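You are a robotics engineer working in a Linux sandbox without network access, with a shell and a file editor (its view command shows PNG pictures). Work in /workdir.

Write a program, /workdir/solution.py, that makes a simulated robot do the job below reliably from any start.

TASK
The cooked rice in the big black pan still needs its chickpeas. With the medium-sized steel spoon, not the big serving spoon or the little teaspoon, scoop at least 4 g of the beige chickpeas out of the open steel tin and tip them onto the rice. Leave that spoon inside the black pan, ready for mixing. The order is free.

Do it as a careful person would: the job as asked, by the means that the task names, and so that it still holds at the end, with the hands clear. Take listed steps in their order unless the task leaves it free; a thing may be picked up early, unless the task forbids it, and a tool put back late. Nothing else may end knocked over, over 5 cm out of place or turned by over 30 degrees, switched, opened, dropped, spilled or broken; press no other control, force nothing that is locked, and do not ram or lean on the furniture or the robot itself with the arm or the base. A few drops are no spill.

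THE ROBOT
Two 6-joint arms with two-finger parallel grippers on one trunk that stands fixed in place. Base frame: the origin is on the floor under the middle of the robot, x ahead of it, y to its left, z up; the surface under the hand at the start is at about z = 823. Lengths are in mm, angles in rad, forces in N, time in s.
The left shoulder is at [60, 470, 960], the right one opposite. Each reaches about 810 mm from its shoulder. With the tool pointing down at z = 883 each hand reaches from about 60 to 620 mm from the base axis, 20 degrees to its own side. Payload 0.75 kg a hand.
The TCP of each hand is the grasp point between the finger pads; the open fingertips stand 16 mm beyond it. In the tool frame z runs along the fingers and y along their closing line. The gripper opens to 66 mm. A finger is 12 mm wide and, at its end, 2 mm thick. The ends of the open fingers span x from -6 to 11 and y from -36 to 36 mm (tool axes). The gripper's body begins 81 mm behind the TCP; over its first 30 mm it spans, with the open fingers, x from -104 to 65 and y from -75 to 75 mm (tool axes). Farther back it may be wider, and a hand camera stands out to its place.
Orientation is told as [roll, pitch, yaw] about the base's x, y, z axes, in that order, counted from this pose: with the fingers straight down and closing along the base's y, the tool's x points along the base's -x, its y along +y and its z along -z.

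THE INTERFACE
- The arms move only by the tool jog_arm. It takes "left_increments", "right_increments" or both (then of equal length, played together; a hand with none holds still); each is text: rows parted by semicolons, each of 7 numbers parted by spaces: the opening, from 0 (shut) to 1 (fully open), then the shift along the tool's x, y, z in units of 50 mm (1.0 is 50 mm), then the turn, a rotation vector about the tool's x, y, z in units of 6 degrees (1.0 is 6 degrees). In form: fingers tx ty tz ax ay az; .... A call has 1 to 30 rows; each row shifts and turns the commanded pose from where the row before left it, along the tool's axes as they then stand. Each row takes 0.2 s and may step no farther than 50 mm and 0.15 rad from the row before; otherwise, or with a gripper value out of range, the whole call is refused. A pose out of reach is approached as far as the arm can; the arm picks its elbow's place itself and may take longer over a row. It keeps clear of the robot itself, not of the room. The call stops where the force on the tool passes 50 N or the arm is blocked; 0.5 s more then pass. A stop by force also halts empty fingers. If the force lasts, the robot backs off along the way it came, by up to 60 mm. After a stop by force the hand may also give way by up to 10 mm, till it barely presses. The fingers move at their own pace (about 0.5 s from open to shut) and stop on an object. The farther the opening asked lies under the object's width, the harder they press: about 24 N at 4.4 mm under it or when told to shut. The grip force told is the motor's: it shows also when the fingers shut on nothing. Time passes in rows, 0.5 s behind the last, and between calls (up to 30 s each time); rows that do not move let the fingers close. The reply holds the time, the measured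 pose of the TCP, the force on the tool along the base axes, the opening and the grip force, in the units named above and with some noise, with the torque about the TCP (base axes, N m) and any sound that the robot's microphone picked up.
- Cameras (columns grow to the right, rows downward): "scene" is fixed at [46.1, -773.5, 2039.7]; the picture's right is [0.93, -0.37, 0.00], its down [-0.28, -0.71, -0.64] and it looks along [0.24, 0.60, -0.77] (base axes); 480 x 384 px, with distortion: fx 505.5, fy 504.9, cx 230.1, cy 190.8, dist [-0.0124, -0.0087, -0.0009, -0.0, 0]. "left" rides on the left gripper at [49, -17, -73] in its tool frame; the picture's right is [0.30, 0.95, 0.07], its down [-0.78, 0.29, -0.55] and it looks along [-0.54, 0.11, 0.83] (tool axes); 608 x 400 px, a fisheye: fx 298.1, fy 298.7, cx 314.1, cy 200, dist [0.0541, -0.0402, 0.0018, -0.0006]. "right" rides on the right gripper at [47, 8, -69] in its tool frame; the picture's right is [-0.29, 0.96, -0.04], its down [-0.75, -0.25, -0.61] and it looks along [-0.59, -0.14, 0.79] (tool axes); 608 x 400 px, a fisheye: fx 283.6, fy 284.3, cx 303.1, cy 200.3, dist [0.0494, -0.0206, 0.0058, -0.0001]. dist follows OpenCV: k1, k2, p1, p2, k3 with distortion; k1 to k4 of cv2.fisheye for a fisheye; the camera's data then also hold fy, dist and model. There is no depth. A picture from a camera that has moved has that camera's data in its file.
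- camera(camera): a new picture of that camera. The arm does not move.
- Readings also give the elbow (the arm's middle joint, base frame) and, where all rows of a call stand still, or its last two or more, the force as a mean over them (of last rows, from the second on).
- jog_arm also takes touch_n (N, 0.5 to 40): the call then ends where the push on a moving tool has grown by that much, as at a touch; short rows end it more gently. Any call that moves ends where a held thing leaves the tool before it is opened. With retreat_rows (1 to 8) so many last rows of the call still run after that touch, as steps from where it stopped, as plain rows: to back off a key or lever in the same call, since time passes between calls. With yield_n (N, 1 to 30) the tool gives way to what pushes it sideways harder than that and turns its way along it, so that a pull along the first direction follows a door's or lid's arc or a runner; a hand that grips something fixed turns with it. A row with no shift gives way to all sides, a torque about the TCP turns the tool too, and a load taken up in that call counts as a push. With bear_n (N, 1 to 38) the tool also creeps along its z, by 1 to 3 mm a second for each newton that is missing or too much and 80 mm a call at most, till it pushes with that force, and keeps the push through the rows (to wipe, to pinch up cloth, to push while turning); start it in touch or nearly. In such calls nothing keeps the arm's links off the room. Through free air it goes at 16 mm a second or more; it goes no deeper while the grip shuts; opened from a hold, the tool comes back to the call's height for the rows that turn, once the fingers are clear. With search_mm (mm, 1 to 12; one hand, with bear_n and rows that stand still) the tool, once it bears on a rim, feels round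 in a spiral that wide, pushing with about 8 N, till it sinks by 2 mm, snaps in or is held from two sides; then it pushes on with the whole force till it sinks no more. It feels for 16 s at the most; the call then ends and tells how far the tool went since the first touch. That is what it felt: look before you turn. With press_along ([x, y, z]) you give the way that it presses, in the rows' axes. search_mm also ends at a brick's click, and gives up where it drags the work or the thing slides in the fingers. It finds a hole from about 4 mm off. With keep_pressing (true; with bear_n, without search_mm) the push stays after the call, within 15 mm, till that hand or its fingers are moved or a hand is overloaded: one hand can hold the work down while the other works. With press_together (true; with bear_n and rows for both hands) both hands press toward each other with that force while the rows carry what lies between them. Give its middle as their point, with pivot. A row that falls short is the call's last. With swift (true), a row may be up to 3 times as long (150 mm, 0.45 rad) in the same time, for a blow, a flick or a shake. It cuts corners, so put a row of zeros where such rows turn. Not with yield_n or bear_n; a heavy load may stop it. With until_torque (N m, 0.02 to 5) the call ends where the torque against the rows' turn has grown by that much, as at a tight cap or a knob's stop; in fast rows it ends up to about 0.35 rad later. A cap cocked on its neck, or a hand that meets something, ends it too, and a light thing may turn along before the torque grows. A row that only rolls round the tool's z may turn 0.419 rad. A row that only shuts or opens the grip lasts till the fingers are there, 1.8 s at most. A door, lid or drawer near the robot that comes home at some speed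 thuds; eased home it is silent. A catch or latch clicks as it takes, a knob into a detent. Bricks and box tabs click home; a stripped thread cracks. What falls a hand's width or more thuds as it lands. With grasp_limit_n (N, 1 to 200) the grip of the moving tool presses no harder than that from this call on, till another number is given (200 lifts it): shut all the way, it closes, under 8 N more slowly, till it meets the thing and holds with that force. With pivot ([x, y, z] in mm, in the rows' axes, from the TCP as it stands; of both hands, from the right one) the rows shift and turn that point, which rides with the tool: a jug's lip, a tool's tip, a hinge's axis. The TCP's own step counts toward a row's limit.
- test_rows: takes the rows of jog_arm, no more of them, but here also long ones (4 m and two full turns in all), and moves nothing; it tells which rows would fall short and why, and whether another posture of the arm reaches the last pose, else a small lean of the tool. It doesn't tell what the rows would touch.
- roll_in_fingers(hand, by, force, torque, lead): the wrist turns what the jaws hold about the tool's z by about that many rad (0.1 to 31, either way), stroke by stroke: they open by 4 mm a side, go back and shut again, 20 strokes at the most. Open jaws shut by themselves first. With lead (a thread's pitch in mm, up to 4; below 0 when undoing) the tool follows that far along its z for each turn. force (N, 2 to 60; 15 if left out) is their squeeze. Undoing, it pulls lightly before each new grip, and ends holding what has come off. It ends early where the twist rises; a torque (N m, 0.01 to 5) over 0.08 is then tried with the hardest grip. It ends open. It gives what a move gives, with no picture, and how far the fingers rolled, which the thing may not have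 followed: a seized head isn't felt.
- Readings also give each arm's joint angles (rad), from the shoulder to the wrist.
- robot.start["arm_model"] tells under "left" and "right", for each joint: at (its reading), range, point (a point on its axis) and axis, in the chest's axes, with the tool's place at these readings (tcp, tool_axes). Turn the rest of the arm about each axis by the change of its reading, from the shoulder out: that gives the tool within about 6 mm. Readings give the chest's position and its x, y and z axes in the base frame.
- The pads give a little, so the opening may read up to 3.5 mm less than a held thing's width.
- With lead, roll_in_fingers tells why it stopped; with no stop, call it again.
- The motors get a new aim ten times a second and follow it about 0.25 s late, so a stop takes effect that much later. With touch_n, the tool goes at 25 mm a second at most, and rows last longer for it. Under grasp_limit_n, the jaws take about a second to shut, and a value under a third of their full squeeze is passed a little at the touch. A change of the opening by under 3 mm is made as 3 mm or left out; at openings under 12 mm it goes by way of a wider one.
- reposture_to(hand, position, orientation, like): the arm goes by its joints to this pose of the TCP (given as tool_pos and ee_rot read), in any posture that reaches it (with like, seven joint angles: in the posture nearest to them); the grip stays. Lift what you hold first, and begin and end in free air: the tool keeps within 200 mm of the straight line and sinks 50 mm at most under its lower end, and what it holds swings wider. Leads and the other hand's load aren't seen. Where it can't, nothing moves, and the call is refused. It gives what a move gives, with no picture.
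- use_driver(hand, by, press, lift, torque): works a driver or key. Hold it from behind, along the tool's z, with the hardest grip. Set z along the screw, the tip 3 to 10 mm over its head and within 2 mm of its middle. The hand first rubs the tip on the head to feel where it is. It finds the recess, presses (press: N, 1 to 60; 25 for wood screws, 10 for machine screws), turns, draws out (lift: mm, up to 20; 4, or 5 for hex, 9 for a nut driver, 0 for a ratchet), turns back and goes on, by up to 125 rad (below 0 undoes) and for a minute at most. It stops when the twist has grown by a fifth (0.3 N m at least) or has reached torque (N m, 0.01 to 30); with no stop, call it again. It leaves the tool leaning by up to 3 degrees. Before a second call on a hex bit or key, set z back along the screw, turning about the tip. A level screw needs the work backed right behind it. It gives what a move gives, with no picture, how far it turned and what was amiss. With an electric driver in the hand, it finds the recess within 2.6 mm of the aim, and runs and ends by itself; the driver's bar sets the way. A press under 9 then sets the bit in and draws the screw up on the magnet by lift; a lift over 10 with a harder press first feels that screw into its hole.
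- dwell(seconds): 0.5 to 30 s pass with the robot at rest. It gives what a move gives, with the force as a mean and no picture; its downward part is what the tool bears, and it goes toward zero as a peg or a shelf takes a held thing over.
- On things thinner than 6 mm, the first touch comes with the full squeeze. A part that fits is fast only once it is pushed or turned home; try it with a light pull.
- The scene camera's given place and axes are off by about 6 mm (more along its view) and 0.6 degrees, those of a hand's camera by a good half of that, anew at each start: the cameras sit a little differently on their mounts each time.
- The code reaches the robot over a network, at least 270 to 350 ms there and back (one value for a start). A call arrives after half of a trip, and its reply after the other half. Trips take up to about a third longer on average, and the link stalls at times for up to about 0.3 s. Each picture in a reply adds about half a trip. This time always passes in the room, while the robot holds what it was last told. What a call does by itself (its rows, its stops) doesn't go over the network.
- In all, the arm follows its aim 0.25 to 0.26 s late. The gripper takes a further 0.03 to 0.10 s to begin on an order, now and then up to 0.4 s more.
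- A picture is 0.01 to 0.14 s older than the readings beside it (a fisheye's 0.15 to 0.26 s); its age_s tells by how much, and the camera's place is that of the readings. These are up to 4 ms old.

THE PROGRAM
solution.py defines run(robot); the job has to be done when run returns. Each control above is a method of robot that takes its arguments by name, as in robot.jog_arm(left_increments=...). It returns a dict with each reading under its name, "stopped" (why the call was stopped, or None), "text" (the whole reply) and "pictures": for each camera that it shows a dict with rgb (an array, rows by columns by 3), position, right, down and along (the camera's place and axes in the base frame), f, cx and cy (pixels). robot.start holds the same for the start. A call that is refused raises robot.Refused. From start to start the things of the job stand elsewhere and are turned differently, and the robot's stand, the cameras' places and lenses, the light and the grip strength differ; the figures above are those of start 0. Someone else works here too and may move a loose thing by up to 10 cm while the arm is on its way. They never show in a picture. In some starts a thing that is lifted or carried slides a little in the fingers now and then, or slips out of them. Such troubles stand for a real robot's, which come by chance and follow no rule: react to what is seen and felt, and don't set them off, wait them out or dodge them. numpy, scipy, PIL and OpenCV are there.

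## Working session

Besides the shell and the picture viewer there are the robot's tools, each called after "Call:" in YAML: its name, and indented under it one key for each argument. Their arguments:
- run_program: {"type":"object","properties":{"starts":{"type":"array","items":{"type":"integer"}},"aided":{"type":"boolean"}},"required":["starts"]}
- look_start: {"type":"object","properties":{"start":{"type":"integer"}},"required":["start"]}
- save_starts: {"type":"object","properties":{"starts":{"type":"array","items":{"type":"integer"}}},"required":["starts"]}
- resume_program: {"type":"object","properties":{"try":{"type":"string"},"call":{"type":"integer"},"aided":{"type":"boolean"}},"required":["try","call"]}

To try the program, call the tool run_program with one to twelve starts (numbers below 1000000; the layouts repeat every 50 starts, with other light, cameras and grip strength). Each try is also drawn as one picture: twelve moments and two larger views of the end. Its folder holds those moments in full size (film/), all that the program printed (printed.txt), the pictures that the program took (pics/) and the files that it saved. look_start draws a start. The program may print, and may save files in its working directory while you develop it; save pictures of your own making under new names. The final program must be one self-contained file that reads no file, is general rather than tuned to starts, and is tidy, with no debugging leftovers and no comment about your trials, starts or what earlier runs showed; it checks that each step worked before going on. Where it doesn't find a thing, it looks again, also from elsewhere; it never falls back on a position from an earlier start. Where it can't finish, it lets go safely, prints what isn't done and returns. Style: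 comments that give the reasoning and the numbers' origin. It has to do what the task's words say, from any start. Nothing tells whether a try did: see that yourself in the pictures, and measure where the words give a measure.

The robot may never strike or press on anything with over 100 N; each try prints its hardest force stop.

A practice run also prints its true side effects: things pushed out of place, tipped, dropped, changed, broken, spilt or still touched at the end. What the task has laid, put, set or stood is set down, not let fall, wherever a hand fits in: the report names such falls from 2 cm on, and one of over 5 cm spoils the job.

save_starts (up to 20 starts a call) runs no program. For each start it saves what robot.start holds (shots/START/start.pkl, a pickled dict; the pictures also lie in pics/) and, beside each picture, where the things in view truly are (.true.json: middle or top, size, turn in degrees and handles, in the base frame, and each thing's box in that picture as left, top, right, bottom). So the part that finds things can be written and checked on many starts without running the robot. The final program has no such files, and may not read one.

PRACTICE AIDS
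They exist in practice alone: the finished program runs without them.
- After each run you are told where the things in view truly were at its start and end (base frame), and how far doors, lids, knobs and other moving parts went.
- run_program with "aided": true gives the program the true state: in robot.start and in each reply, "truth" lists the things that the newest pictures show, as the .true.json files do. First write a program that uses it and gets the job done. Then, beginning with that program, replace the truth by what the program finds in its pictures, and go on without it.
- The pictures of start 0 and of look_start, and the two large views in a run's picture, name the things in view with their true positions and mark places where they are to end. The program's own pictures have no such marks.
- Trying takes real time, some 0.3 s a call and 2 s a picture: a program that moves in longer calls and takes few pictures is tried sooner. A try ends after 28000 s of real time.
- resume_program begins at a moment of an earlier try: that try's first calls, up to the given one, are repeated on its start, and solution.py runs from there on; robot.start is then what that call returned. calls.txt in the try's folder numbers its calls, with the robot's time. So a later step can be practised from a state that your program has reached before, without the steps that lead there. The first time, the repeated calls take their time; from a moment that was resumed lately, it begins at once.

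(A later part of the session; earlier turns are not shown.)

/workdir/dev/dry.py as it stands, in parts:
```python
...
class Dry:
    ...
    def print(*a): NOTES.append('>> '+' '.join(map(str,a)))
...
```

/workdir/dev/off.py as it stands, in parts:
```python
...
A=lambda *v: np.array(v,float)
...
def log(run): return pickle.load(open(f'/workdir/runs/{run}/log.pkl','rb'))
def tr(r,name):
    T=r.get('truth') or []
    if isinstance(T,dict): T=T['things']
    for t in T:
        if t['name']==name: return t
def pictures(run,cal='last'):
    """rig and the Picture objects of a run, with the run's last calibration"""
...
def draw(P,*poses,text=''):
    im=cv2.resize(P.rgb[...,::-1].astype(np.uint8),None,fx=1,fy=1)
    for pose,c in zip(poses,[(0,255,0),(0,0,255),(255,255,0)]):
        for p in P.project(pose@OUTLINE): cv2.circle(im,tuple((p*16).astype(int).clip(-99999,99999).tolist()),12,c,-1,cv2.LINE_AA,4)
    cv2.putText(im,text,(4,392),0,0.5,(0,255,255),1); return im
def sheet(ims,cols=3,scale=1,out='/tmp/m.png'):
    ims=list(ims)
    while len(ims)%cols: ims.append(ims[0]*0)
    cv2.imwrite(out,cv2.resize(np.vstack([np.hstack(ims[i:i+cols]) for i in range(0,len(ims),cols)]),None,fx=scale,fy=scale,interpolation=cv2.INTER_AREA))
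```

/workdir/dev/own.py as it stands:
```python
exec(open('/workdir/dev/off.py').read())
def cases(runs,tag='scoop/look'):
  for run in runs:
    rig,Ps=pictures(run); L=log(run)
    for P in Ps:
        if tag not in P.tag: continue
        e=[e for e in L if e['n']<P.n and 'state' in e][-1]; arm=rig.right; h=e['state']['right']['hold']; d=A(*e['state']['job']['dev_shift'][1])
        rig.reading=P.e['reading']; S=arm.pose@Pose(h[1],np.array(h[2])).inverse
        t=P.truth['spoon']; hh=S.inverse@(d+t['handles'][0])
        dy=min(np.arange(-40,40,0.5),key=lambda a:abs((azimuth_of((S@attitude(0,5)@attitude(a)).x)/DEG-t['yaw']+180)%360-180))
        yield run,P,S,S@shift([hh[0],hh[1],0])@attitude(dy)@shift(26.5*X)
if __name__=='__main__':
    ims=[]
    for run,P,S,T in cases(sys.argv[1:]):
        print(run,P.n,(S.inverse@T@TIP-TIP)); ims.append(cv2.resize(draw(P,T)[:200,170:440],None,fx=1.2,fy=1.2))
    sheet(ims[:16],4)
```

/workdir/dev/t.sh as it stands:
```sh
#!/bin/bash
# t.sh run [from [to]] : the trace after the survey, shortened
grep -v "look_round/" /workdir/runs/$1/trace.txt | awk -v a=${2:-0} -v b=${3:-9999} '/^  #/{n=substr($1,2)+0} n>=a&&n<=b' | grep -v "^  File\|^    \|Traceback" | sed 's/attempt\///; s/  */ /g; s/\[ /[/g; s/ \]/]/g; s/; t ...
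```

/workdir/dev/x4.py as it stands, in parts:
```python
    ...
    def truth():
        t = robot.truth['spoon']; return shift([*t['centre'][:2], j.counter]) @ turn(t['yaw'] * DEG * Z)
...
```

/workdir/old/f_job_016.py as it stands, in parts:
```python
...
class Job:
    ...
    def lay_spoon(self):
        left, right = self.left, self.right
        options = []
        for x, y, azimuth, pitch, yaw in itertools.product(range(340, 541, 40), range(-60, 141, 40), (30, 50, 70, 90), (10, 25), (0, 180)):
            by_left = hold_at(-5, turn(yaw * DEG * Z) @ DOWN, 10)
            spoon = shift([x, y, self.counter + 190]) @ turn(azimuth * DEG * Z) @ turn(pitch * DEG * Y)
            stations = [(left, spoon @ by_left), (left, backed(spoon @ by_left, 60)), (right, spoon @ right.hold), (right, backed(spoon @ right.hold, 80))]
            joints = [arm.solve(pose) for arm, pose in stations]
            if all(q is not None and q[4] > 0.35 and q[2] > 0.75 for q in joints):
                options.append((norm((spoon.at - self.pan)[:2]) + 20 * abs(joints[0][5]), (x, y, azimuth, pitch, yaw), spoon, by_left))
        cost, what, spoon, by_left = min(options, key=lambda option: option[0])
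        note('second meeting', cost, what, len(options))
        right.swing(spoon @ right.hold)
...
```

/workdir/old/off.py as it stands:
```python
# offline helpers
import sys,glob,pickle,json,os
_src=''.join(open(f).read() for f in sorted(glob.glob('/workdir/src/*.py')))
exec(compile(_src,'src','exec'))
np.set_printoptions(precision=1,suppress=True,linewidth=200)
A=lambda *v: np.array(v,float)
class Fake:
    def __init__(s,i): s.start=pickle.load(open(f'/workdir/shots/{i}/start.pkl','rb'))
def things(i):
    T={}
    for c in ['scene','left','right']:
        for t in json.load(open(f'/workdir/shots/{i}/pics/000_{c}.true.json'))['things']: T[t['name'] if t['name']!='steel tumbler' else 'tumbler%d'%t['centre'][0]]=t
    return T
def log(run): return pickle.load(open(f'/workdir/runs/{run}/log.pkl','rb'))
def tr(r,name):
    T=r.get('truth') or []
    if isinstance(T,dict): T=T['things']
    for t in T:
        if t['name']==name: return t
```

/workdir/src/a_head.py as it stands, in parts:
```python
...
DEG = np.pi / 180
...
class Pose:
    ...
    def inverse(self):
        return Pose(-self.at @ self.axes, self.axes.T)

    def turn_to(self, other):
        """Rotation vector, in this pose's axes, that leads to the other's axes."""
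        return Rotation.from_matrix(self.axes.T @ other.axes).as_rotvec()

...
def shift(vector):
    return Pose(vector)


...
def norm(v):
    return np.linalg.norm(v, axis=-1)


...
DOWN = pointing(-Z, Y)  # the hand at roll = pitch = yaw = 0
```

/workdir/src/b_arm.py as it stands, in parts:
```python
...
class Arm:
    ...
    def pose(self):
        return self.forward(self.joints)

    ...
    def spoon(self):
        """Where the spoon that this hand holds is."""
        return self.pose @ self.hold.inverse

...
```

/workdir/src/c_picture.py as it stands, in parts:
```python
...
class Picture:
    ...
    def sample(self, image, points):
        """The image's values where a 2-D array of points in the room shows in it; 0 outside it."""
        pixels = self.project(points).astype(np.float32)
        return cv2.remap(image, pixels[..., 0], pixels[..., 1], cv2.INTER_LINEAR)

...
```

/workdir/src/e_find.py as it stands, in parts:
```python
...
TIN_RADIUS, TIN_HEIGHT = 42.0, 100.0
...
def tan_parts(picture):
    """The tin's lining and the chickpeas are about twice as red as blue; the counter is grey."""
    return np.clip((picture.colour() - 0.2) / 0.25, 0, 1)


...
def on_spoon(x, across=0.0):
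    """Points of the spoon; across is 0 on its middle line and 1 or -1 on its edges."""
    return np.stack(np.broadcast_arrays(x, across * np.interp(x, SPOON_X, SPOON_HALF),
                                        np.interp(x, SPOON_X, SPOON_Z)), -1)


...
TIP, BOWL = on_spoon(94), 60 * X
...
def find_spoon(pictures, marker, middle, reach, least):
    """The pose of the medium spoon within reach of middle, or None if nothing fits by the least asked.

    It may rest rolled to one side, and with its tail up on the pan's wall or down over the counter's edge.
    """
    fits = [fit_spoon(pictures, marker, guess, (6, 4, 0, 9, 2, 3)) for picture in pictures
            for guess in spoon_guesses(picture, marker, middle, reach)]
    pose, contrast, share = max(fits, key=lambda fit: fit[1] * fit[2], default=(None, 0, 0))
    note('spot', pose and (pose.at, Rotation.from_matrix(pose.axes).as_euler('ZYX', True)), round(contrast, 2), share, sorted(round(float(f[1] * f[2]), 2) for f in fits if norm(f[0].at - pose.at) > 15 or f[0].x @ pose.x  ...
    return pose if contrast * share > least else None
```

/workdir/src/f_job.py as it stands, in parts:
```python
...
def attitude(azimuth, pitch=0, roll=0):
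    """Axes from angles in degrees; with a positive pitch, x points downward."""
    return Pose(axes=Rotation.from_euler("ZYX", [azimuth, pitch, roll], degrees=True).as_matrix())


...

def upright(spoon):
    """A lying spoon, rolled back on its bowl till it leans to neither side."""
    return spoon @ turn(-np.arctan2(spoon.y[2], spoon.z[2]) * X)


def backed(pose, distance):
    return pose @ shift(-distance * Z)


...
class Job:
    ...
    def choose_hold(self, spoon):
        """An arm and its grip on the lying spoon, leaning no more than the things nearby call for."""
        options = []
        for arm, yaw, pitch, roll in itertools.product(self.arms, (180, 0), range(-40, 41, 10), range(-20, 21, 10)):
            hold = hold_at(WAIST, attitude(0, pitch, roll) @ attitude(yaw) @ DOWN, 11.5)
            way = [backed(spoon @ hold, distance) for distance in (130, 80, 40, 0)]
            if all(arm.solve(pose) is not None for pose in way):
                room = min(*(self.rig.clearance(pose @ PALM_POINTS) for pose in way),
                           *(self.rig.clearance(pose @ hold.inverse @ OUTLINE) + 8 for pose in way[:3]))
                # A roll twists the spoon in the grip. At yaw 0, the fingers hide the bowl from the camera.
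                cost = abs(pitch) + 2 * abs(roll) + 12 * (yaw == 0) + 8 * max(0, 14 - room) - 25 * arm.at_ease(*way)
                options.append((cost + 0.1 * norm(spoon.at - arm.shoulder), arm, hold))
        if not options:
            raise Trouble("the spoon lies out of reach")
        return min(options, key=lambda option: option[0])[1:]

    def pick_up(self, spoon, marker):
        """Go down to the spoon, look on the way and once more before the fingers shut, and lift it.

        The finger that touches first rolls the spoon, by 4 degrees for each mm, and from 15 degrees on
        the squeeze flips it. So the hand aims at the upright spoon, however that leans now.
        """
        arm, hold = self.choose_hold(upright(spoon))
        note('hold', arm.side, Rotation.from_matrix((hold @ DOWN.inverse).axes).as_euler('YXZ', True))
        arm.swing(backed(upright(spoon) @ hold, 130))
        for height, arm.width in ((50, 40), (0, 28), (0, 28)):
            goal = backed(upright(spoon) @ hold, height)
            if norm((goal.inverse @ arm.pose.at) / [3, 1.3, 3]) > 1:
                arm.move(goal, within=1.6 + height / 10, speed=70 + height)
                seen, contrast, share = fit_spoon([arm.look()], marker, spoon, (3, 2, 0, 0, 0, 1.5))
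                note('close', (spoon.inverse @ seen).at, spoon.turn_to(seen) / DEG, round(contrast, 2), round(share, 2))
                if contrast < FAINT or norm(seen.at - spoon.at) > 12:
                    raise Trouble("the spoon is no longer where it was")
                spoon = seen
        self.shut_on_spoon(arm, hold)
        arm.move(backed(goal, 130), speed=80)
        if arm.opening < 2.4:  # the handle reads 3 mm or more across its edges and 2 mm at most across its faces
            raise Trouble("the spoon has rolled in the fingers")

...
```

```bash
cd /workdir && python - <<'E'
p='src/f_job.py'; s=open(p).read()
def rep(a,b,n=1):
    global s
    assert s.count(a)>=1,a
    s=s.replace(a,b)
rep(s[s.index("def upright("):s.index("def backed(")],"")
rep('''lift it.

        The finger that touches first rolls the spoon, by 4 degrees for each mm, and from 15 degrees on
        the squeeze flips it. So the hand aims at the upright spoon, however that leans now.
''','''lift it.

        Sideways the aim has to be fine: a finger that touches 3 mm before the other can flip the spoon.
''')
rep("upright(spoon)","spoon")
rep("@ DOWN, 11.5)","@ DOWN, 10)")
open(p,'w').write(s)
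p='src/e_find.py'; s=open(p).read()
rep("(6, 4, 0, 9, 2, 3)","(6, 4, 0, 12, 2, 3)")
open(p,'w').write(s)
E
cat > dev/fs.py <<'E'
# find_spoon on every look round of the runs, against the truth
exec(open('/workdir/dev/off.py').read())
N=[]
def note(*a): N.append(a)
for run in sys.argv[1:]:
    rig,Ps=pictures(run); L=log(run); st=[e for e in L if 'state' in e][-1]['state']['job']; d=A(*st['dev_shift'][1])
    R=[p for p in Ps if 'look_round' in p.tag and p.arm.side=='right' and p.tool.z[2]<-0.8]
    groups=np.split(np.array(R,object),np.flatnonzero(np.diff([p.n for p in R])>10)+1)
    for g in groups[:3]:
        t=g[-1].truth['spoon']; T=shift([*(d+t['centre'])[:2],st['counter']])@attitude(t['yaw'])
        F=find_spoon(list(g),brightness,[440,-260,st['counter']],300,0.3)
        print(run[9:],'t',t['tilt'],(T.inverse@F).at,T.turn_to(F)/DEG,N[-1][2],round(float(N[-1][3]),2),N[-1][4][-1:])
E
export OMP_NUM_THREADS=1; python dev/fs.py $(ls runs | grep "^033") > /tmp/a & python dev/fs.py $(ls runs | grep "^03[01]") > /tmp/b; wait; cat /tmp/a /tmp/b | sed 's/  */ /g'
```

```text
16 t 0 [ 1.1 -1.3 0.9] [-5.3 0.9 -0.8] 0.91 1.0 [0.55]
17 t 0 [ 1.3 -0.3 1.2] [-6.7 1.2 -1. ] 0.82 1.0 [0.53]
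18 t 0 [-0.4 -1.4 -0.1] [-6. -0.1 0.3] 0.86 1.0 [0.52]
19 t 0 [-1.5 1.1 1.1] [1.9 1.1 0.4] 0.87 1.0 [0.58]
19 t 14 [-5.1 -3. 1.1] [-13.5 1.1 -0. ] 0.73 1.0 [0.54]
19 t 14 [-1.9 -2.2 1.5] [-12.6 1.4 0.5] 0.73 1.0 [0.55]
20 t 0 [-0.6 0.6 0.4] [2.7 0.4 0.8] 0.9 1.0 [0.55]
21 t 5 [ 0.9 0.3 -0.5] [-0.1 -0.5 -0.2] 0.84 1.0 [0.57]
21 t 5 [ 0.4 -1.1 -1.2] [-3.1 -1.1 -0.9] 0.81 1.0 [0.55]
22 t 0 [-0.8 -1.6 0.2] [-4.4 0.2 -0.3] 0.8 1.0 [0.53]
22 t 17 [-0.1 0.5 0.1] [ 8.5 0.1 -0.3] 0.89 1.0 [0.54]
22 t 17 [-0.8 0.7 0.3] [ 9.5 0.3 -0.3] 0.88 1.0 [0.53]
23 t 0 [-0.2 0.9 0.8] [4.9 0.8 0.8] 0.79 1.0 [0.54]
23 t 4 [ 1.3 -3. 1.1] [-9. 1.1 -1.4] 0.87 1.0 [0.54]
25 t 0 [-0.6 -1.4 0.1] [-5.6 0.1 -0.4] 0.92 1.0 [0.59]
29 t 0 [ 1.5 1.2 -0.2] [ 4.2 -0.2 -0.5] 0.81 1.0 [0.53]
29 t 0 [1.4 0.7 0.3] [5.7 0.3 0.2] 0.89 1.0 [0.55]
35 t 0 [-2.7 -0.6 0.7] [1.4 0.7 0.5] 0.9 1.0 [0.56]
8 t 0 [2.1 2. 1. ] [0.6 1. 0. ] 0.9 1.0 [0.56]
8 t 0 [2.1 2.8 1.1] [ 0.6 1. -0.2] 0.9 1.0 [0.56]
2 t 0 [ 2.2 -0.9 0.5] [2.4 0.5 0. ] 0.87 1.0 [0.56]
3 t 0 [ 1.8 -2.4 -0. ] [-6.4 -0.1 1. ] 0.85 1.0 [0.52]
3 t 14 [ 3.1 -1.7 0.2] [-11.2 -0. 2.6] 0.88 1.0 [0.56]
11 t 0 [-0.3 0. -0.2] [ 0.5 -0.2 0.2] 0.84 1.0 [0.54]
12 t 0 [-0.2 -0.8 1.1] [-7.4 1.2 -1.7] 0.86 1.0 [0.56]
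13 t 0 [ 1.5 1.6 -0.1] [ 4.1 -0.1 0.4] 0.86 1.0 [0.57]
14 t 0 [1.8 0.7 2.1] [-5.5 2. -0.9] 0.88 1.0 [0.5]
15 t 0 [ 1.7 -1.5 1. ] [-3.9 1. -0.6] 0.92 1.0 [0.45]
4 t 0 [2.9 1. 1.1] [ 0.2 1. -0.2] 0.82 1.0 [0.56]
4 t 0 [2.5 0.4 0.4] [-3.7 0.4 -0.6] 0.88 1.0 [0.55]
5 t 0 [1.7 0.3 1.4] [4.4 1.3 1. ] 0.83 1.0 [0.53]
6 t 0 [-1.3 -2. 0.2] [-8.6 0.3 -1.2] 0.74 1.0 [0.49]
8 t 0 [0.8 3. 1.1] [2.5 1.1 0.2] 0.9 1.0 [0.57]
9 t 0 [-0.8 1.6 0.2] [ 1.8 0.2 -0. ] 0.91 1.0 [0.55]
9 t 17 [-0.4 1.6 0.9] [ 9.9 0.9 -0.4] 0.86 1.0 [0.56]
```

```bash
cd /workdir && for r in $(ls runs | grep "^03[013]"); do echo -n "${r:9}:"; dev/t.sh $r | grep -B2 "^tin again" | grep "scoop/move" | sed 's/.*err//; s/op[^ ]* //; s/|.*//' | tr '\n' ' '; done; echo; python - <<'E'
exec(open('/workdir/dev/off.py').read())
rig,Ps=pictures('033_start23'); L=log('033_start23')
for n in (77,79,81):
    e=L[n]; rig.reading=e['r']; print(n,(rig.right.joints-e['goal'])*1000,e['goal'],e['way'],tr(e['r'],'spoon')['foot_top_z'],tr(e['r'],'chickpea tin'))
sheet([draw(P)[:250,120:500] for P in Ps if P.n in (78,80)],2,1.6)
E
```

```text
2:[0.8 0.4 -0.3] F[2 1 6]  3:[-0. 0.2 -0.6] F[1 1 7]  [-0.6 -0.4 -0.6] F[2 1 6]  11:[0.1 -1. -1.8] F[2 2 7]  [1.4 0.3 -1.2] F[3 2 7]  12:[0.8 -1. -1.1] F[1 1 5]  [2.3 -0.6 -1.2] F[1 0 6]  13:[0.9 -0.4 -0.2] F[1 1 7]  [1.2 -1.2 0.2] F[1 1 7]  14:[-0.4 -0. -0.6] F[1 1 7]  15:[-0.2 0.3 -1.4] F[1 1 6]  4:[2.2 -1.8 0.4] F[9 22 5]  5:[2.7 -2.1 -1.5] F[19 24 5]  [2.6 -3. -0.7] F[16 19 3]  6:[-0.3 0.2 0.8] F[2 2 7]  8:[-0.6 -0.7 -1.2] F[0 0 6]  [-0.6 -0.4 0.5] F[0 -2 6]  9:[0.4 0.3 -1.6] F[1 1 6]  16:[-1.6 2.5 -1.3] F[2 2 7]  17:[2.7 -0.8 -0.8] F[14 24 6]  18:[2.8 -3. 2.8] F[12 18 5]  19:20:[0.1 0.7 -0.7] F[1 1 6]  21:[0. 0.2 -0.6] F[2 0 7]  22:[2.5 -4.7 -1.4] F[0 1 5]  23:[1.3 -3.7 10.2] F[7 10 6]  25:[3.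 -2.1 1.1] F[2 3 6]  29:[0.1 1.4 0.3] F[2 2 7]  35:[-1.6 -0.6 -0.2] F[1 1 7]  8:[-0.9 0.3 -0.3] F[1 -1 7]  
77 [-1.7 -5.5  9.  -1.8 -6.8  2.7] [ 1.   0.2  1.4 -0.4  1.1 -0.8] [-1  1 -1  1  1 -1] [932.0, 1113.0] {'name': 'chickpea tin', 'centre': [456.0, -71.0, 873.0], 'size': [84.0, 84.0, 100.0], 'yaw': 101.0, 'tilt': 0, 'foot_top_z': [823.0, 923.0]}
79 [ -4.2 -21.    1.9  -5.9   2.2   7.1] [ 0.9  0.3  1.3 -0.2  1.2 -0.9] [-1 -1  1 -1 -1  1] [868.0, 1056.0] {'name': 'chickpea tin', 'centre': [456.0, -71.0, 873.0], 'size': [84.0, 84.0, 100.0], 'yaw': 101.0, 'tilt': 0, 'foot_top_z': [823.0, 923.0]}
81 [-1.1 -3.   2.7 -5.4  1.1  3.1] [ 1.1  0.2  2.  -1.3  0.6  0.2] [ 1 -1  1 -1  1  1] [845.0, 991.0] {'name': 'chickpea tin', 'centre': [457.0, -71.0, 873.0], 'size': [84.0, 84.0, 100.0], 'yaw': 101.0, 'tilt': 0, 'foot_top_z': [823.0, 923.0]}
```

View /tmp/m.png

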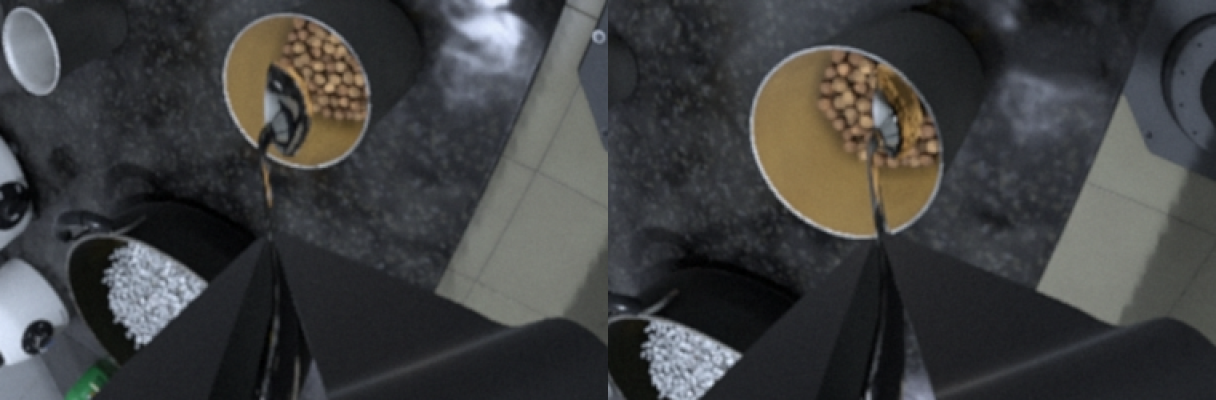

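```bash
cd /workdir && cat > dev/own2.py <<'E'
exec(open('/workdir/dev/own.py').read().split("if __name__")[0])
def sway(picture, tin, spoon):
    across = np.arange(-60.0, 61, 1.5)
    points = spoon @ (on_spoon(np.arange(55, 75, 5))[:, None] + across[:, None] * Y - 4 * Z)
    sight = points - picture.pose.at
    in_mouth = norm(points + sight * (tin[2] - points[..., 2:]) / sight[..., 2:] - tin) < TIN_RADIUS - 6
    steel = in_mouth & (picture.sample(tan_parts(picture), points) < 0.5)
    return np.broadcast_to(across, steel.shape)[steel]
prev=None
for run,P,S,T in cases(sys.argv[1:]):
    if prev==(run,P.n-2): continue
    prev=(run,P.n); e=[e for e in log(run) if e['n']<P.n and 'state' in e][-1]; tin=A(*e['state']['job']['tin'][1])
    y=(S.inverse@T@on_spoon(62))[1]
    if run<'033': S=S@shift(on_spoon(-46))@attitude(0,4.5)@shift(-on_spoon(-46))
    v=sway(P,tin,S); print(run[9:],P.n,'tip',round((S.inverse@T@TIP)[1]),'bowl',round(y),'seen',np.percentile(v,[5,50,95]) if len(v) else None,len(v))
E
python dev/own2.py $(ls runs | grep "^03[013]")
```

```text
2 83 tip 6 bowl 5 seen [-10.5   3.   16.5] 82
3 109 tip -19 bowl -14 seen [-30.  -13.5   3. ] 99
3 143 tip 1 bowl 1 seen [-13.5   0.   14.8] 83
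11 75 tip 2 bowl 2 seen [-13.3   1.5  16.3] 84
11 104 tip 3 bowl 2 seen [-10.5   1.5  15.3] 77
12 76 tip -17 bowl -14 seen [-27.  -10.5   6. ] 101
12 105 tip -1 bowl -1 seen [-15.    0.   16.5] 92
13 75 tip 5 bowl 4 seen [-10.5   3.   18. ] 81
13 106 tip 5 bowl 4 seen [-10.5   3.   17.9] 82
14 77 tip 1 bowl 1 seen [-36.   -3.   16.5] 115
15 77 tip -6 bowl -5 seen [-19.5  -3.8  12. ] 96
4 104 tip 2 bowl 1 seen [-21.    1.5  18. ] 96
5 78 tip 5 bowl 4 seen [-12.    1.5  16.5] 85
5 106 tip -5 bowl -4 seen [-20.2  -4.5  10.5] 92
6 74 tip -11 bowl -9 seen [-24.   -7.5   9. ] 99
8 76 tip -3 bowl -3 seen [-18.   -3.   12.8] 91
8 111 tip -15 bowl -12 seen [-28.  -12.8   1.5] 88
9 104 tip 1 bowl 1 seen [-13.5   1.5  16.1] 86
16 80 tip -6 bowl -5 seen [-19.8  -4.5  12. ] 97
17 81 tip 1 bowl 0 seen [-13.5   1.5  16.1] 87
18 79 tip 1 bowl 1 seen [-12.    1.5  16.5] 86
20 77 tip -1 bowl 0 seen [-17.2  -1.5  13.5] 91
21 112 tip -8 bowl -6 seen [-22.5  -6.    9.3] 97
22 219 tip -10 bowl -8 seen [-24.  -9.   6.] 92
23 78 tip -5 bowl -3 seen [-19.5  -3.   13.5] 96
25 76 tip -3 bowl -2 seen [-34.5  -4.5  13.5] 113
29 108 tip 2 bowl 2 seen [-33.    1.5  19.5] 99
35 75 tip -12 bowl -9 seen [-25.5  -9.    7.5] 96
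8 114 tip 8 bowl 6 seen [-6.   4.5 15.1] 59
```

```bash
cd /workdir; ls; ls src dev; cat dev/mk.sh; wc -l src/*; cat src/a_head* src/b_arm*
```

```text
dev
old
pics
runs
shots
solution.py
src
start0
tab.py
dev:
base0.py
base1.py
bowl.py
cal1.py
cal2.py
cal3.py
cal4.py
cal5.py
cal6.py
close.py
dry.py
dry.sh
e1.py
e2.py
e3.py
e4.py
e5.py
e6.py
e7.py
e8.py
e9.py
fit1.py
fr.py
fr2.py
fr3.py
fs.py
gen_views.py
heap.py
inhand.py
mk.sh
mont.py
off.py
own.py
own2.py
rev.py
rev2.py
roll.py
s.sh
sc.py
side.py
st.py
t.sh
wrap.py
x1.py
x2.py
x3.py
x4.py
x5.py
x6.py
x7.py

src:
a_head.py
b_arm.py
c_picture.py
d_calib.py
e_find.py
f_job.py
#!/bin/bash
# mk.sh files... : builds solution.py from src, the given files and the logging wrapper
cd /workdir; cat src/*.py "$@" dev/wrap.py > solution.py; python -c "import ast;ast.parse(open('solution.py').read())"
   84 src/a_head.py
  266 src/b_arm.py
   66 src/c_picture.py
   70 src/d_calib.py
  198 src/e_find.py
  356 src/f_job.py
 1040 total
"""Scoop chickpeas from the tin onto the rice and leave the spoon in the pan.

The tin is narrow and deep, so the spoon has to be held like a pen, by the flat faces of its
handle. Off the counter it can only be taken by its edges. Hence the steps:
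1. Both hands look round. The pictures tell the errors of the joint readings and where things are.
2. The right hand picks the spoon up, lets the left hand hold it, and takes it anew by its faces.
3. It scoops and tips spoonfuls onto the rice till enough chickpeas are seen there.
4. The left hand, which is nearer to the pan, takes the spoon over and lays it on the rice.
Lengths are in mm and angles in rad.
"""
import itertools

import cv2
import numpy as np
from scipy import ndimage, optimize
from scipy.spatial import KDTree
from scipy.spatial.transform import Rotation

DEG = np.pi / 180
X, Y, Z = np.eye(3)


class Trouble(Exception):
    """A step did not work out; the text says what was seen or felt."""


# ---------------------------------------------------------------- geometry

class Pose:
    """A place with its axes (the columns). pose @ b carries a pose or points b out of its frame."""

    def __init__(self, at=(0, 0, 0), axes=np.eye(3)):
        self.at, self.axes = np.array(at, float), axes
        self.x, self.y, self.z = axes.T

    def __matmul__(self, other):
        if isinstance(other, Pose):
            return Pose(self @ other.at, self.axes @ other.axes)
        return self.at + other @ self.axes.T

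    @property
    def inverse(self):
        return Pose(-self.at @ self.axes, self.axes.T)

    def turn_to(self, other):
        """Rotation vector, in this pose's axes, that leads to the other's axes."""
        return Rotation.from_matrix(self.axes.T @ other.axes).as_rotvec()

    def toward(self, other, share):
        return Pose(self.at + (other.at - self.at) * share, self.axes) @ turn(self.turn_to(other) * share)


def shift(vector):
    return Pose(vector)


def turn(vector):
    return Pose(axes=Rotation.from_rotvec(vector).as_matrix())


def pointing(along, closing):
    """A hand with its fingers pointing along one direction and closing along another."""
    return Pose(axes=np.array([np.cross(closing, along), closing, along]).T)


def heading(azimuth):
    return np.stack([np.cos(azimuth), np.sin(azimuth), 0 * azimuth], -1)


def azimuth_of(v):
    return np.arctan2(v[1], v[0])


def norm(v):
    return np.linalg.norm(v, axis=-1)


def grid(half_x, half_y, step):
    """A 2-D array of points round the origin in the plane z = 0; x grows along the first index."""
    x, y = np.meshgrid(*(step * np.arange(-(h // step), h // step + 1) for h in (half_x, half_y)), indexing="ij")
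    return np.stack([x, y, 0.0 * x], -1)


DOWN = pointing(-Z, Y)  # the hand at roll = pitch = yaw = 0


# -------------------------------------------------------------------- arms

# Link lengths, the upper arm's built-in bend and the joint ranges, from robot.start["arm_model"].
UPPER_ARM, FOREARM, HAND, BEND = 305.9, 300.0, 199.8, 0.1959
JOINT_RANGE = np.array([[-3.05, 3.05], [-1.81, 1.22], [0.04, 3.10], [-3.05, 3.05], [-1.83, 2.19], [-3.05, 3.05]])
WRIST_TO_TOOL = pointing(X, Y)
# By how much each joint sags from its command, and trails it from friction: a constant part (rad)
# and a part for each mm of lever that the arm's weight has on it. Both are fitted to the readings.
SAG = np.array([[0, 3.4, 5.6, 0, 0, 0], [0, 0.0305, 0, 0.052, 0.030, 0]]) / 1000
FRICTION = np.array([[3.5, 9.5, 8, 4, 4, 4.5], [0, 0.0144, 0, 0, 0.014, 0]]) / 1000
FULL_OPENING = 66.0
# Corners of the shut finger on the +y side, in tool axes: a wedge that ends 16 mm beyond the TCP.
FINGER = np.array([[-3, 0, 16], [9, 0, 16], [9, 3, 16], [-30, 6, -55], [30, 6, -55], [-30, 28, -55], [30, 28, -55]])
FINGERTIP = np.array([3.0, 0, 16])
# The hand as boxes in tool axes, each by two opposite corners.
HAND_BOXES = [((-8, -20, -10), (10, 20, 10)), ((-20, -32, -33), (20, 32, -32)),  # half-open fingers
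              ((-28, -42, -68), (28, 42, -55)), ((-25, -76, -98), (20, 76, -68)),  # their roots and their rail
              ((35, -35, -100), (68, 35, -58)), ((-115, -30, -138), (-30, 30, -90)),  # camera and motor
              ((-32, -32, -235), (32, 32, -98))]  # wrist
HAND_POINTS = np.array([point for low, high in HAND_BOXES for point in itertools.product(
    *(np.linspace(a, b, int((b - a) / 22) + 2) for a, b in zip(low, high)))])
PALM_POINTS = HAND_POINTS[HAND_POINTS[:, 2] < -50]  # without the fingers, which are meant to come close


class Arm:
    """One arm, steered in joint space.

    Each joint reads off by a constant angle, and the arm's foot and camera sit a little off their
    given places; calibrate() finds all that. Each joint also sags, and sticks until its command is
    some way ahead of it, so it is commanded ahead by that much for the way it is turning.
    """

    def __init__(self, rig, side):
        self.rig, self.side = rig, side
        self.shoulder = np.array([60.0, 470.0 if side == "left" else -470.0, 960.0])
        self.set_errors(np.zeros(17))
        self.width = self.opening
        self.hold = None  # the tool's pose in the spoon's frame, while this hand has the spoon
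        self.aim = None  # the joint angles of the robot's commanded pose, while that is known
        self.way = np.zeros(6)  # how each joint turned last: 1 up, -1 down

    def set_errors(self, errors):
        """Six joint offsets, the camera's shift and turn (tool axes), the foot's shift and two tilts."""
        self.offset, self.mount = errors[:6], errors[6:12]
        self.stand = shift(self.shoulder + errors[12:15]) @ turn([*errors[15:], 0]) @ shift(-self.shoulder)

    @property
    def opening(self):
        return self.rig.reading[self.side + "_opening"]

    @property
    def read_joints(self):
        """The six moving joints; the third reading is a dummy, and the left arm counts mirrored."""
        q = np.delete(self.rig.reading[self.side + "_joint angles"], 2)
        return q * [-1, 1, 1, -1, 1, -1] if self.side == "left" else q

    @property
    def joints(self):
        return self.read_joints + self.offset

    @property
    def pose(self):
        return self.forward(self.joints)

    @property
    def spoon(self):
        """Where the spoon that this hand holds is."""
        return self.pose @ self.hold.inverse

    @property
    def other(self):
        return self.rig.left if self is self.rig.right else self.rig.right

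    def forward(self, q):
        return self.stand @ self.nominal(q)

    def nominal(self, q):
        """The tool's pose at these joint angles as the robot itself reckons it."""
        upper, fore = q[1] + BEND, q[1] + q[2]
        wrist = (heading(q[0]) * (UPPER_ARM * np.sin(upper) + FOREARM * np.sin(fore))
                 + Z * (UPPER_ARM * np.cos(upper) + FOREARM * np.cos(fore)))
        axes = Rotation.from_euler("ZY", [q[0], fore - np.pi / 2]) * Rotation.from_euler("XYX", q[3:])
        return Pose(self.shoulder + wrist, axes.as_matrix()) @ WRIST_TO_TOOL @ shift(HAND * Z)

    def solve(self, pose):
        """Joint angles for a pose (elbow up, wrist bent as at the start), or None if out of reach."""
        pose = self.stand.inverse @ pose
        wrist = pose.at - HAND * pose.z - self.shoulder
        d = norm(wrist)
        if not 100 < d < UPPER_ARM + FOREARM - 4:
            return None
        upper = np.arccos(wrist[2] / d) - np.arccos((UPPER_ARM**2 + d**2 - FOREARM**2) / (2 * UPPER_ARM * d))
        fore = upper + np.pi - np.arccos((UPPER_ARM**2 + FOREARM**2 - d**2) / (2 * UPPER_ARM * FOREARM))
        forearm = Rotation.from_euler("ZY", [azimuth_of(wrist), fore - np.pi / 2]).as_matrix()
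        m = forearm.T @ pose.axes @ WRIST_TO_TOOL.axes.T
        q = np.array([azimuth_of(wrist), upper - BEND, fore - upper + BEND, np.arctan2(m[1, 0], -m[2, 0]),
                      np.arccos(np.clip(m[0, 0], -1, 1)), np.arctan2(m[0, 1], m[0, 2])])
        return q if self.allows(q) else None

    def allows(self, q):
        """0.05 rad is left for commanding ahead; a straighter elbow or wrist would jerk or whirl round."""
        read = q - self.offset
        inside = np.all(read > JOINT_RANGE[:, 0] + 0.05) and np.all(read < JOINT_RANGE[:, 1] - 0.05)
        return inside and q[2] > BEND + 0.23 and min(q[4], read[4]) > 0.2

    def at_ease(self, *poses):
        """Whether the poses can be reached with some centimetres and degrees to spare."""
        return all(q is not None and q[2] > 0.7 and q[4] > 0.35 and np.all(abs(q) < JOINT_RANGE[:, 1] - 0.15)
                   for q in map(self.solve, poses))

    def plan(self, poses, start=None):
        """Joint path along straight lines through the poses, or None if a part is out of reach."""
        if start is None:
            path = [self.solve(poses[0])]
        else:
            path, poses = [start], [self.forward(start), *poses]
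        for a, b in zip(poses, poses[1:]):
            n = int(max(norm(b.at - a.at) / 15, norm(a.turn_to(b)) / 0.06)) + 1
            path += [self.solve(a.toward(b, (i + 1) / n)) for i in range(n)]
        if any(q is None for q in path) or np.abs(np.diff(path, axis=0)).max(initial=0) > 0.6:
            return None

    def _sag_and_friction(self, q):
        levers = -optimize.approx_fprime(q, lambda q: UPPER_ARM * np.cos(q[1] + BEND) + self.nominal(q).at[2], 1e-5)
        return SAG[0] + SAG[1] * levers, FRICTION[0] + FRICTION[1] * abs(levers)

    def _anchor(self):
        """Rows count from the commanded pose, which no reading tells; so set it, to where the arm is."""
        self.aim, self.way = self.read_joints, np.zeros(6)
        aim = self.aim - self._sag_and_friction(self.joints)[0]
        pose = self.nominal(aim)
        try:
            self.rig.reading = self.rig.robot.reposture_to(
                hand=self.side, position=pose.at.tolist(), like=list(self.rig.reading[self.side + "_joint angles"]),
                orientation=Rotation.from_matrix((pose @ DOWN.inverse).axes).as_euler("xyz").tolist())
            self.aim = aim
        except self.rig.robot.Refused:
            pass  # the readings are within about a centimetre of the command

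    def _send(self, aims):
        """Command these joint angles in turn, by jog_arm rows within its 50 mm and 0.15 rad."""
        poses, rows = [self.nominal(q) for q in (self.aim, *aims)], []
        for a, b in zip(poses, poses[1:]):
            step, spin = b.at - a.at, a.turn_to(b)
            n = int(max(norm(step) / 49, norm(spin) / 0.148)) + 1
            rows += [(min(self.width / FULL_OPENING, 1), *(step @ a.toward(b, i / n).axes / n / 50),
                      *(spin / n / (6 * DEG))) for i in range(n)]
        self.aim = aims[-1]
        for i in range(0, len(rows), 30):
            text = ";".join(" ".join(f"{value:.6f}" for value in row) for row in rows[i:i + 30])
            reply = self.rig.reading = self.rig.robot.jog_arm(**{self.side + "_increments": text})
            if reply["stopped"] or "out of reach" in reply["text"]:
                self.rig.left.aim = self.rig.right.aim = None
                if "left the tool" in str(reply["stopped"]):
                    self.hold = None
                raise Trouble(f"the {self.side} arm stopped: {reply['stopped'] or 'out of reach'}")

    def _play(self, path):
        """One row for each joint vector of the path, commanded ahead of sag and friction."""
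        if self.aim is None:
            self._anchor()
        reached, aims = self.joints, []
        for q in path:
            # A joint is not reversed for less than 3 mrad (1.5 mm at the tool).
            going = ((q - reached) * self.way > 0) | (abs(q - reached) > 0.003)
            self.way, reached = np.where(going, np.sign(q - reached), self.way), np.where(going, q, reached)
            sag, friction = self._sag_and_friction(q)
            aims.append(reached - self.offset - sag + self.way * friction)
        self._send(aims)

    def follow(self, path, speed=150.0, spin=0.6):
        """Run a joint path at about speed (mm/s) and spin (rad/s), easing in and out of each call."""
        poses = [self.forward(q) for q in path]
        rows = np.cumsum([0] + [max(norm(b.at - a.at) / speed, norm(a.turn_to(b)) / spin) / 0.2 + 1e-6
                                for a, b in zip(poses, poses[1:])])
        calls = int(rows[-1] / 25) + 1
        n = int(rows[-1] / calls) + 4
        pace = np.minimum(np.minimum(np.arange(n), np.arange(n)[::-1]) + 0.5, 3)
        for call in range(calls):
            at = (call + np.cumsum(pace) / pace.sum()) * rows[-1] / calls
            self._play(np.array([np.interp(at, rows, column) for column in path.T]).T)

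    def move(self, *poses, within=np.inf, **pace):
        """Go straight through the poses; correct the last up to four times till it is within so many mm."""
        path = self.plan(poses, self.joints)
        if path is None:
            raise Trouble(f"a move of the {self.side} arm is out of reach")
        self.follow(path, **pace)
        for _ in range(4):
            if norm(self.pose.at - poses[-1].at) <= within:
                break
            # A joint that reverses has to cross its friction first; nine tenths keeps it from overshooting.
            short = path[-1] - self.joints
            way = np.where(abs(short) > 0.0025, np.sign(short), self.way)
            step = short * (short * way > 0) + 0.9 * (way - self.way) * self._sag_and_friction(path[-1])[1]
            self.way = way
            self._send([self.aim + step] * 2)

    def body(self, q, points=None):
        """Points on the forearm and the hand; by default also on the spoon, if the hand has it."""
        if points is None:
            points = HAND_POINTS if self.hold is None else np.vstack([HAND_POINTS, self.hold.inverse @ OUTLINE])
        pose = self.forward(q)
        elbow = self.shoulder + UPPER_ARM * (heading(q[0]) * np.sin(q[1] + BEND) + Z * np.cos(q[1] + BEND))
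        forearm = np.linspace(elbow, pose @ (-HAND * Z), 12)[:, None] + 35 * np.array([X, -X, Y, -Y, Z, -Z])
        return np.vstack([pose @ points, *forearm])

    def swing(self, pose):
        """Go to a pose by turning all joints evenly, which never winds up the wrist.

        Where that would pass within 30 mm of something, ever wider random detours are tried.
        """
        goal = self.solve(pose)
        if goal is None:
            raise Trouble(f"a pose of the {self.side} arm is out of reach")
        other = KDTree(self.other.body(self.other.joints))
        count = int(np.abs(goal - self.joints).max() / 0.06) + 8
        random = np.random.default_rng(0)

        def room(q):
            body = self.body(q)
            return min(30, self.rig.clearance(body), other.query(body, distance_upper_bound=30)[0].min())

        needed = min(room(self.joints), room(goal)) - 3
        for size in np.linspace(0, 0.4, 200):
            detour = size * (random.normal(size=6) * [0.7, 0.7, 0.5, 1.5, 1, 2] - [0, 0.4, 0.4, 0, 0, 0])  # mostly up
            path = np.linspace(self.joints, goal, count) + np.outer(np.sin(np.linspace(0, np.pi, count)), detour)
            if all((size == 0 or self.allows(q)) and room(q) >= needed for q in path[1:]):
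                return self.follow(path, *((200, 0.68) if self.hold is None else (110, 0.45)))
        raise Trouble(f"the {self.side} arm has no free way")

    def park(self):
        """Wait in front of the arm's own shoulder, out of the other arm's way."""
        self.swing(shift([230, self.shoulder[1], 1120]) @ DOWN)

    def grip(self, width):
        """Open to a width in mm, or shut with 0; gives the opening that results."""
        if self.aim is None:
            self._anchor()
        self.width = width
        self._send([self.aim])
        return self.opening

    def look(self):
        return Picture(self.rig.robot.camera(camera=self.side)["pictures"][self.side], self)


class Rig:
    """The robot with its newest readings, and what it has to keep clear of."""

    def __init__(self, robot):
        self.robot = robot
        self.reading = robot.start
        self.left, self.right = Arm(self, "left"), Arm(self, "right")
        self.obstacles = {}  # upright tubes by name: the middle of the top, the inner and the outer radius

    def clearance(self, points):
        """About how far the nearest of the points is from the nearest obstacle; below 0 if inside."""
        least = np.inf
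        for top, inner, outer in self.obstacles.values():
            out = norm((points - top)[:, :2])
            least = min(least, np.max([inner - out, out - outer, points[:, 2] - top[2]], axis=0).min())
        return least
```

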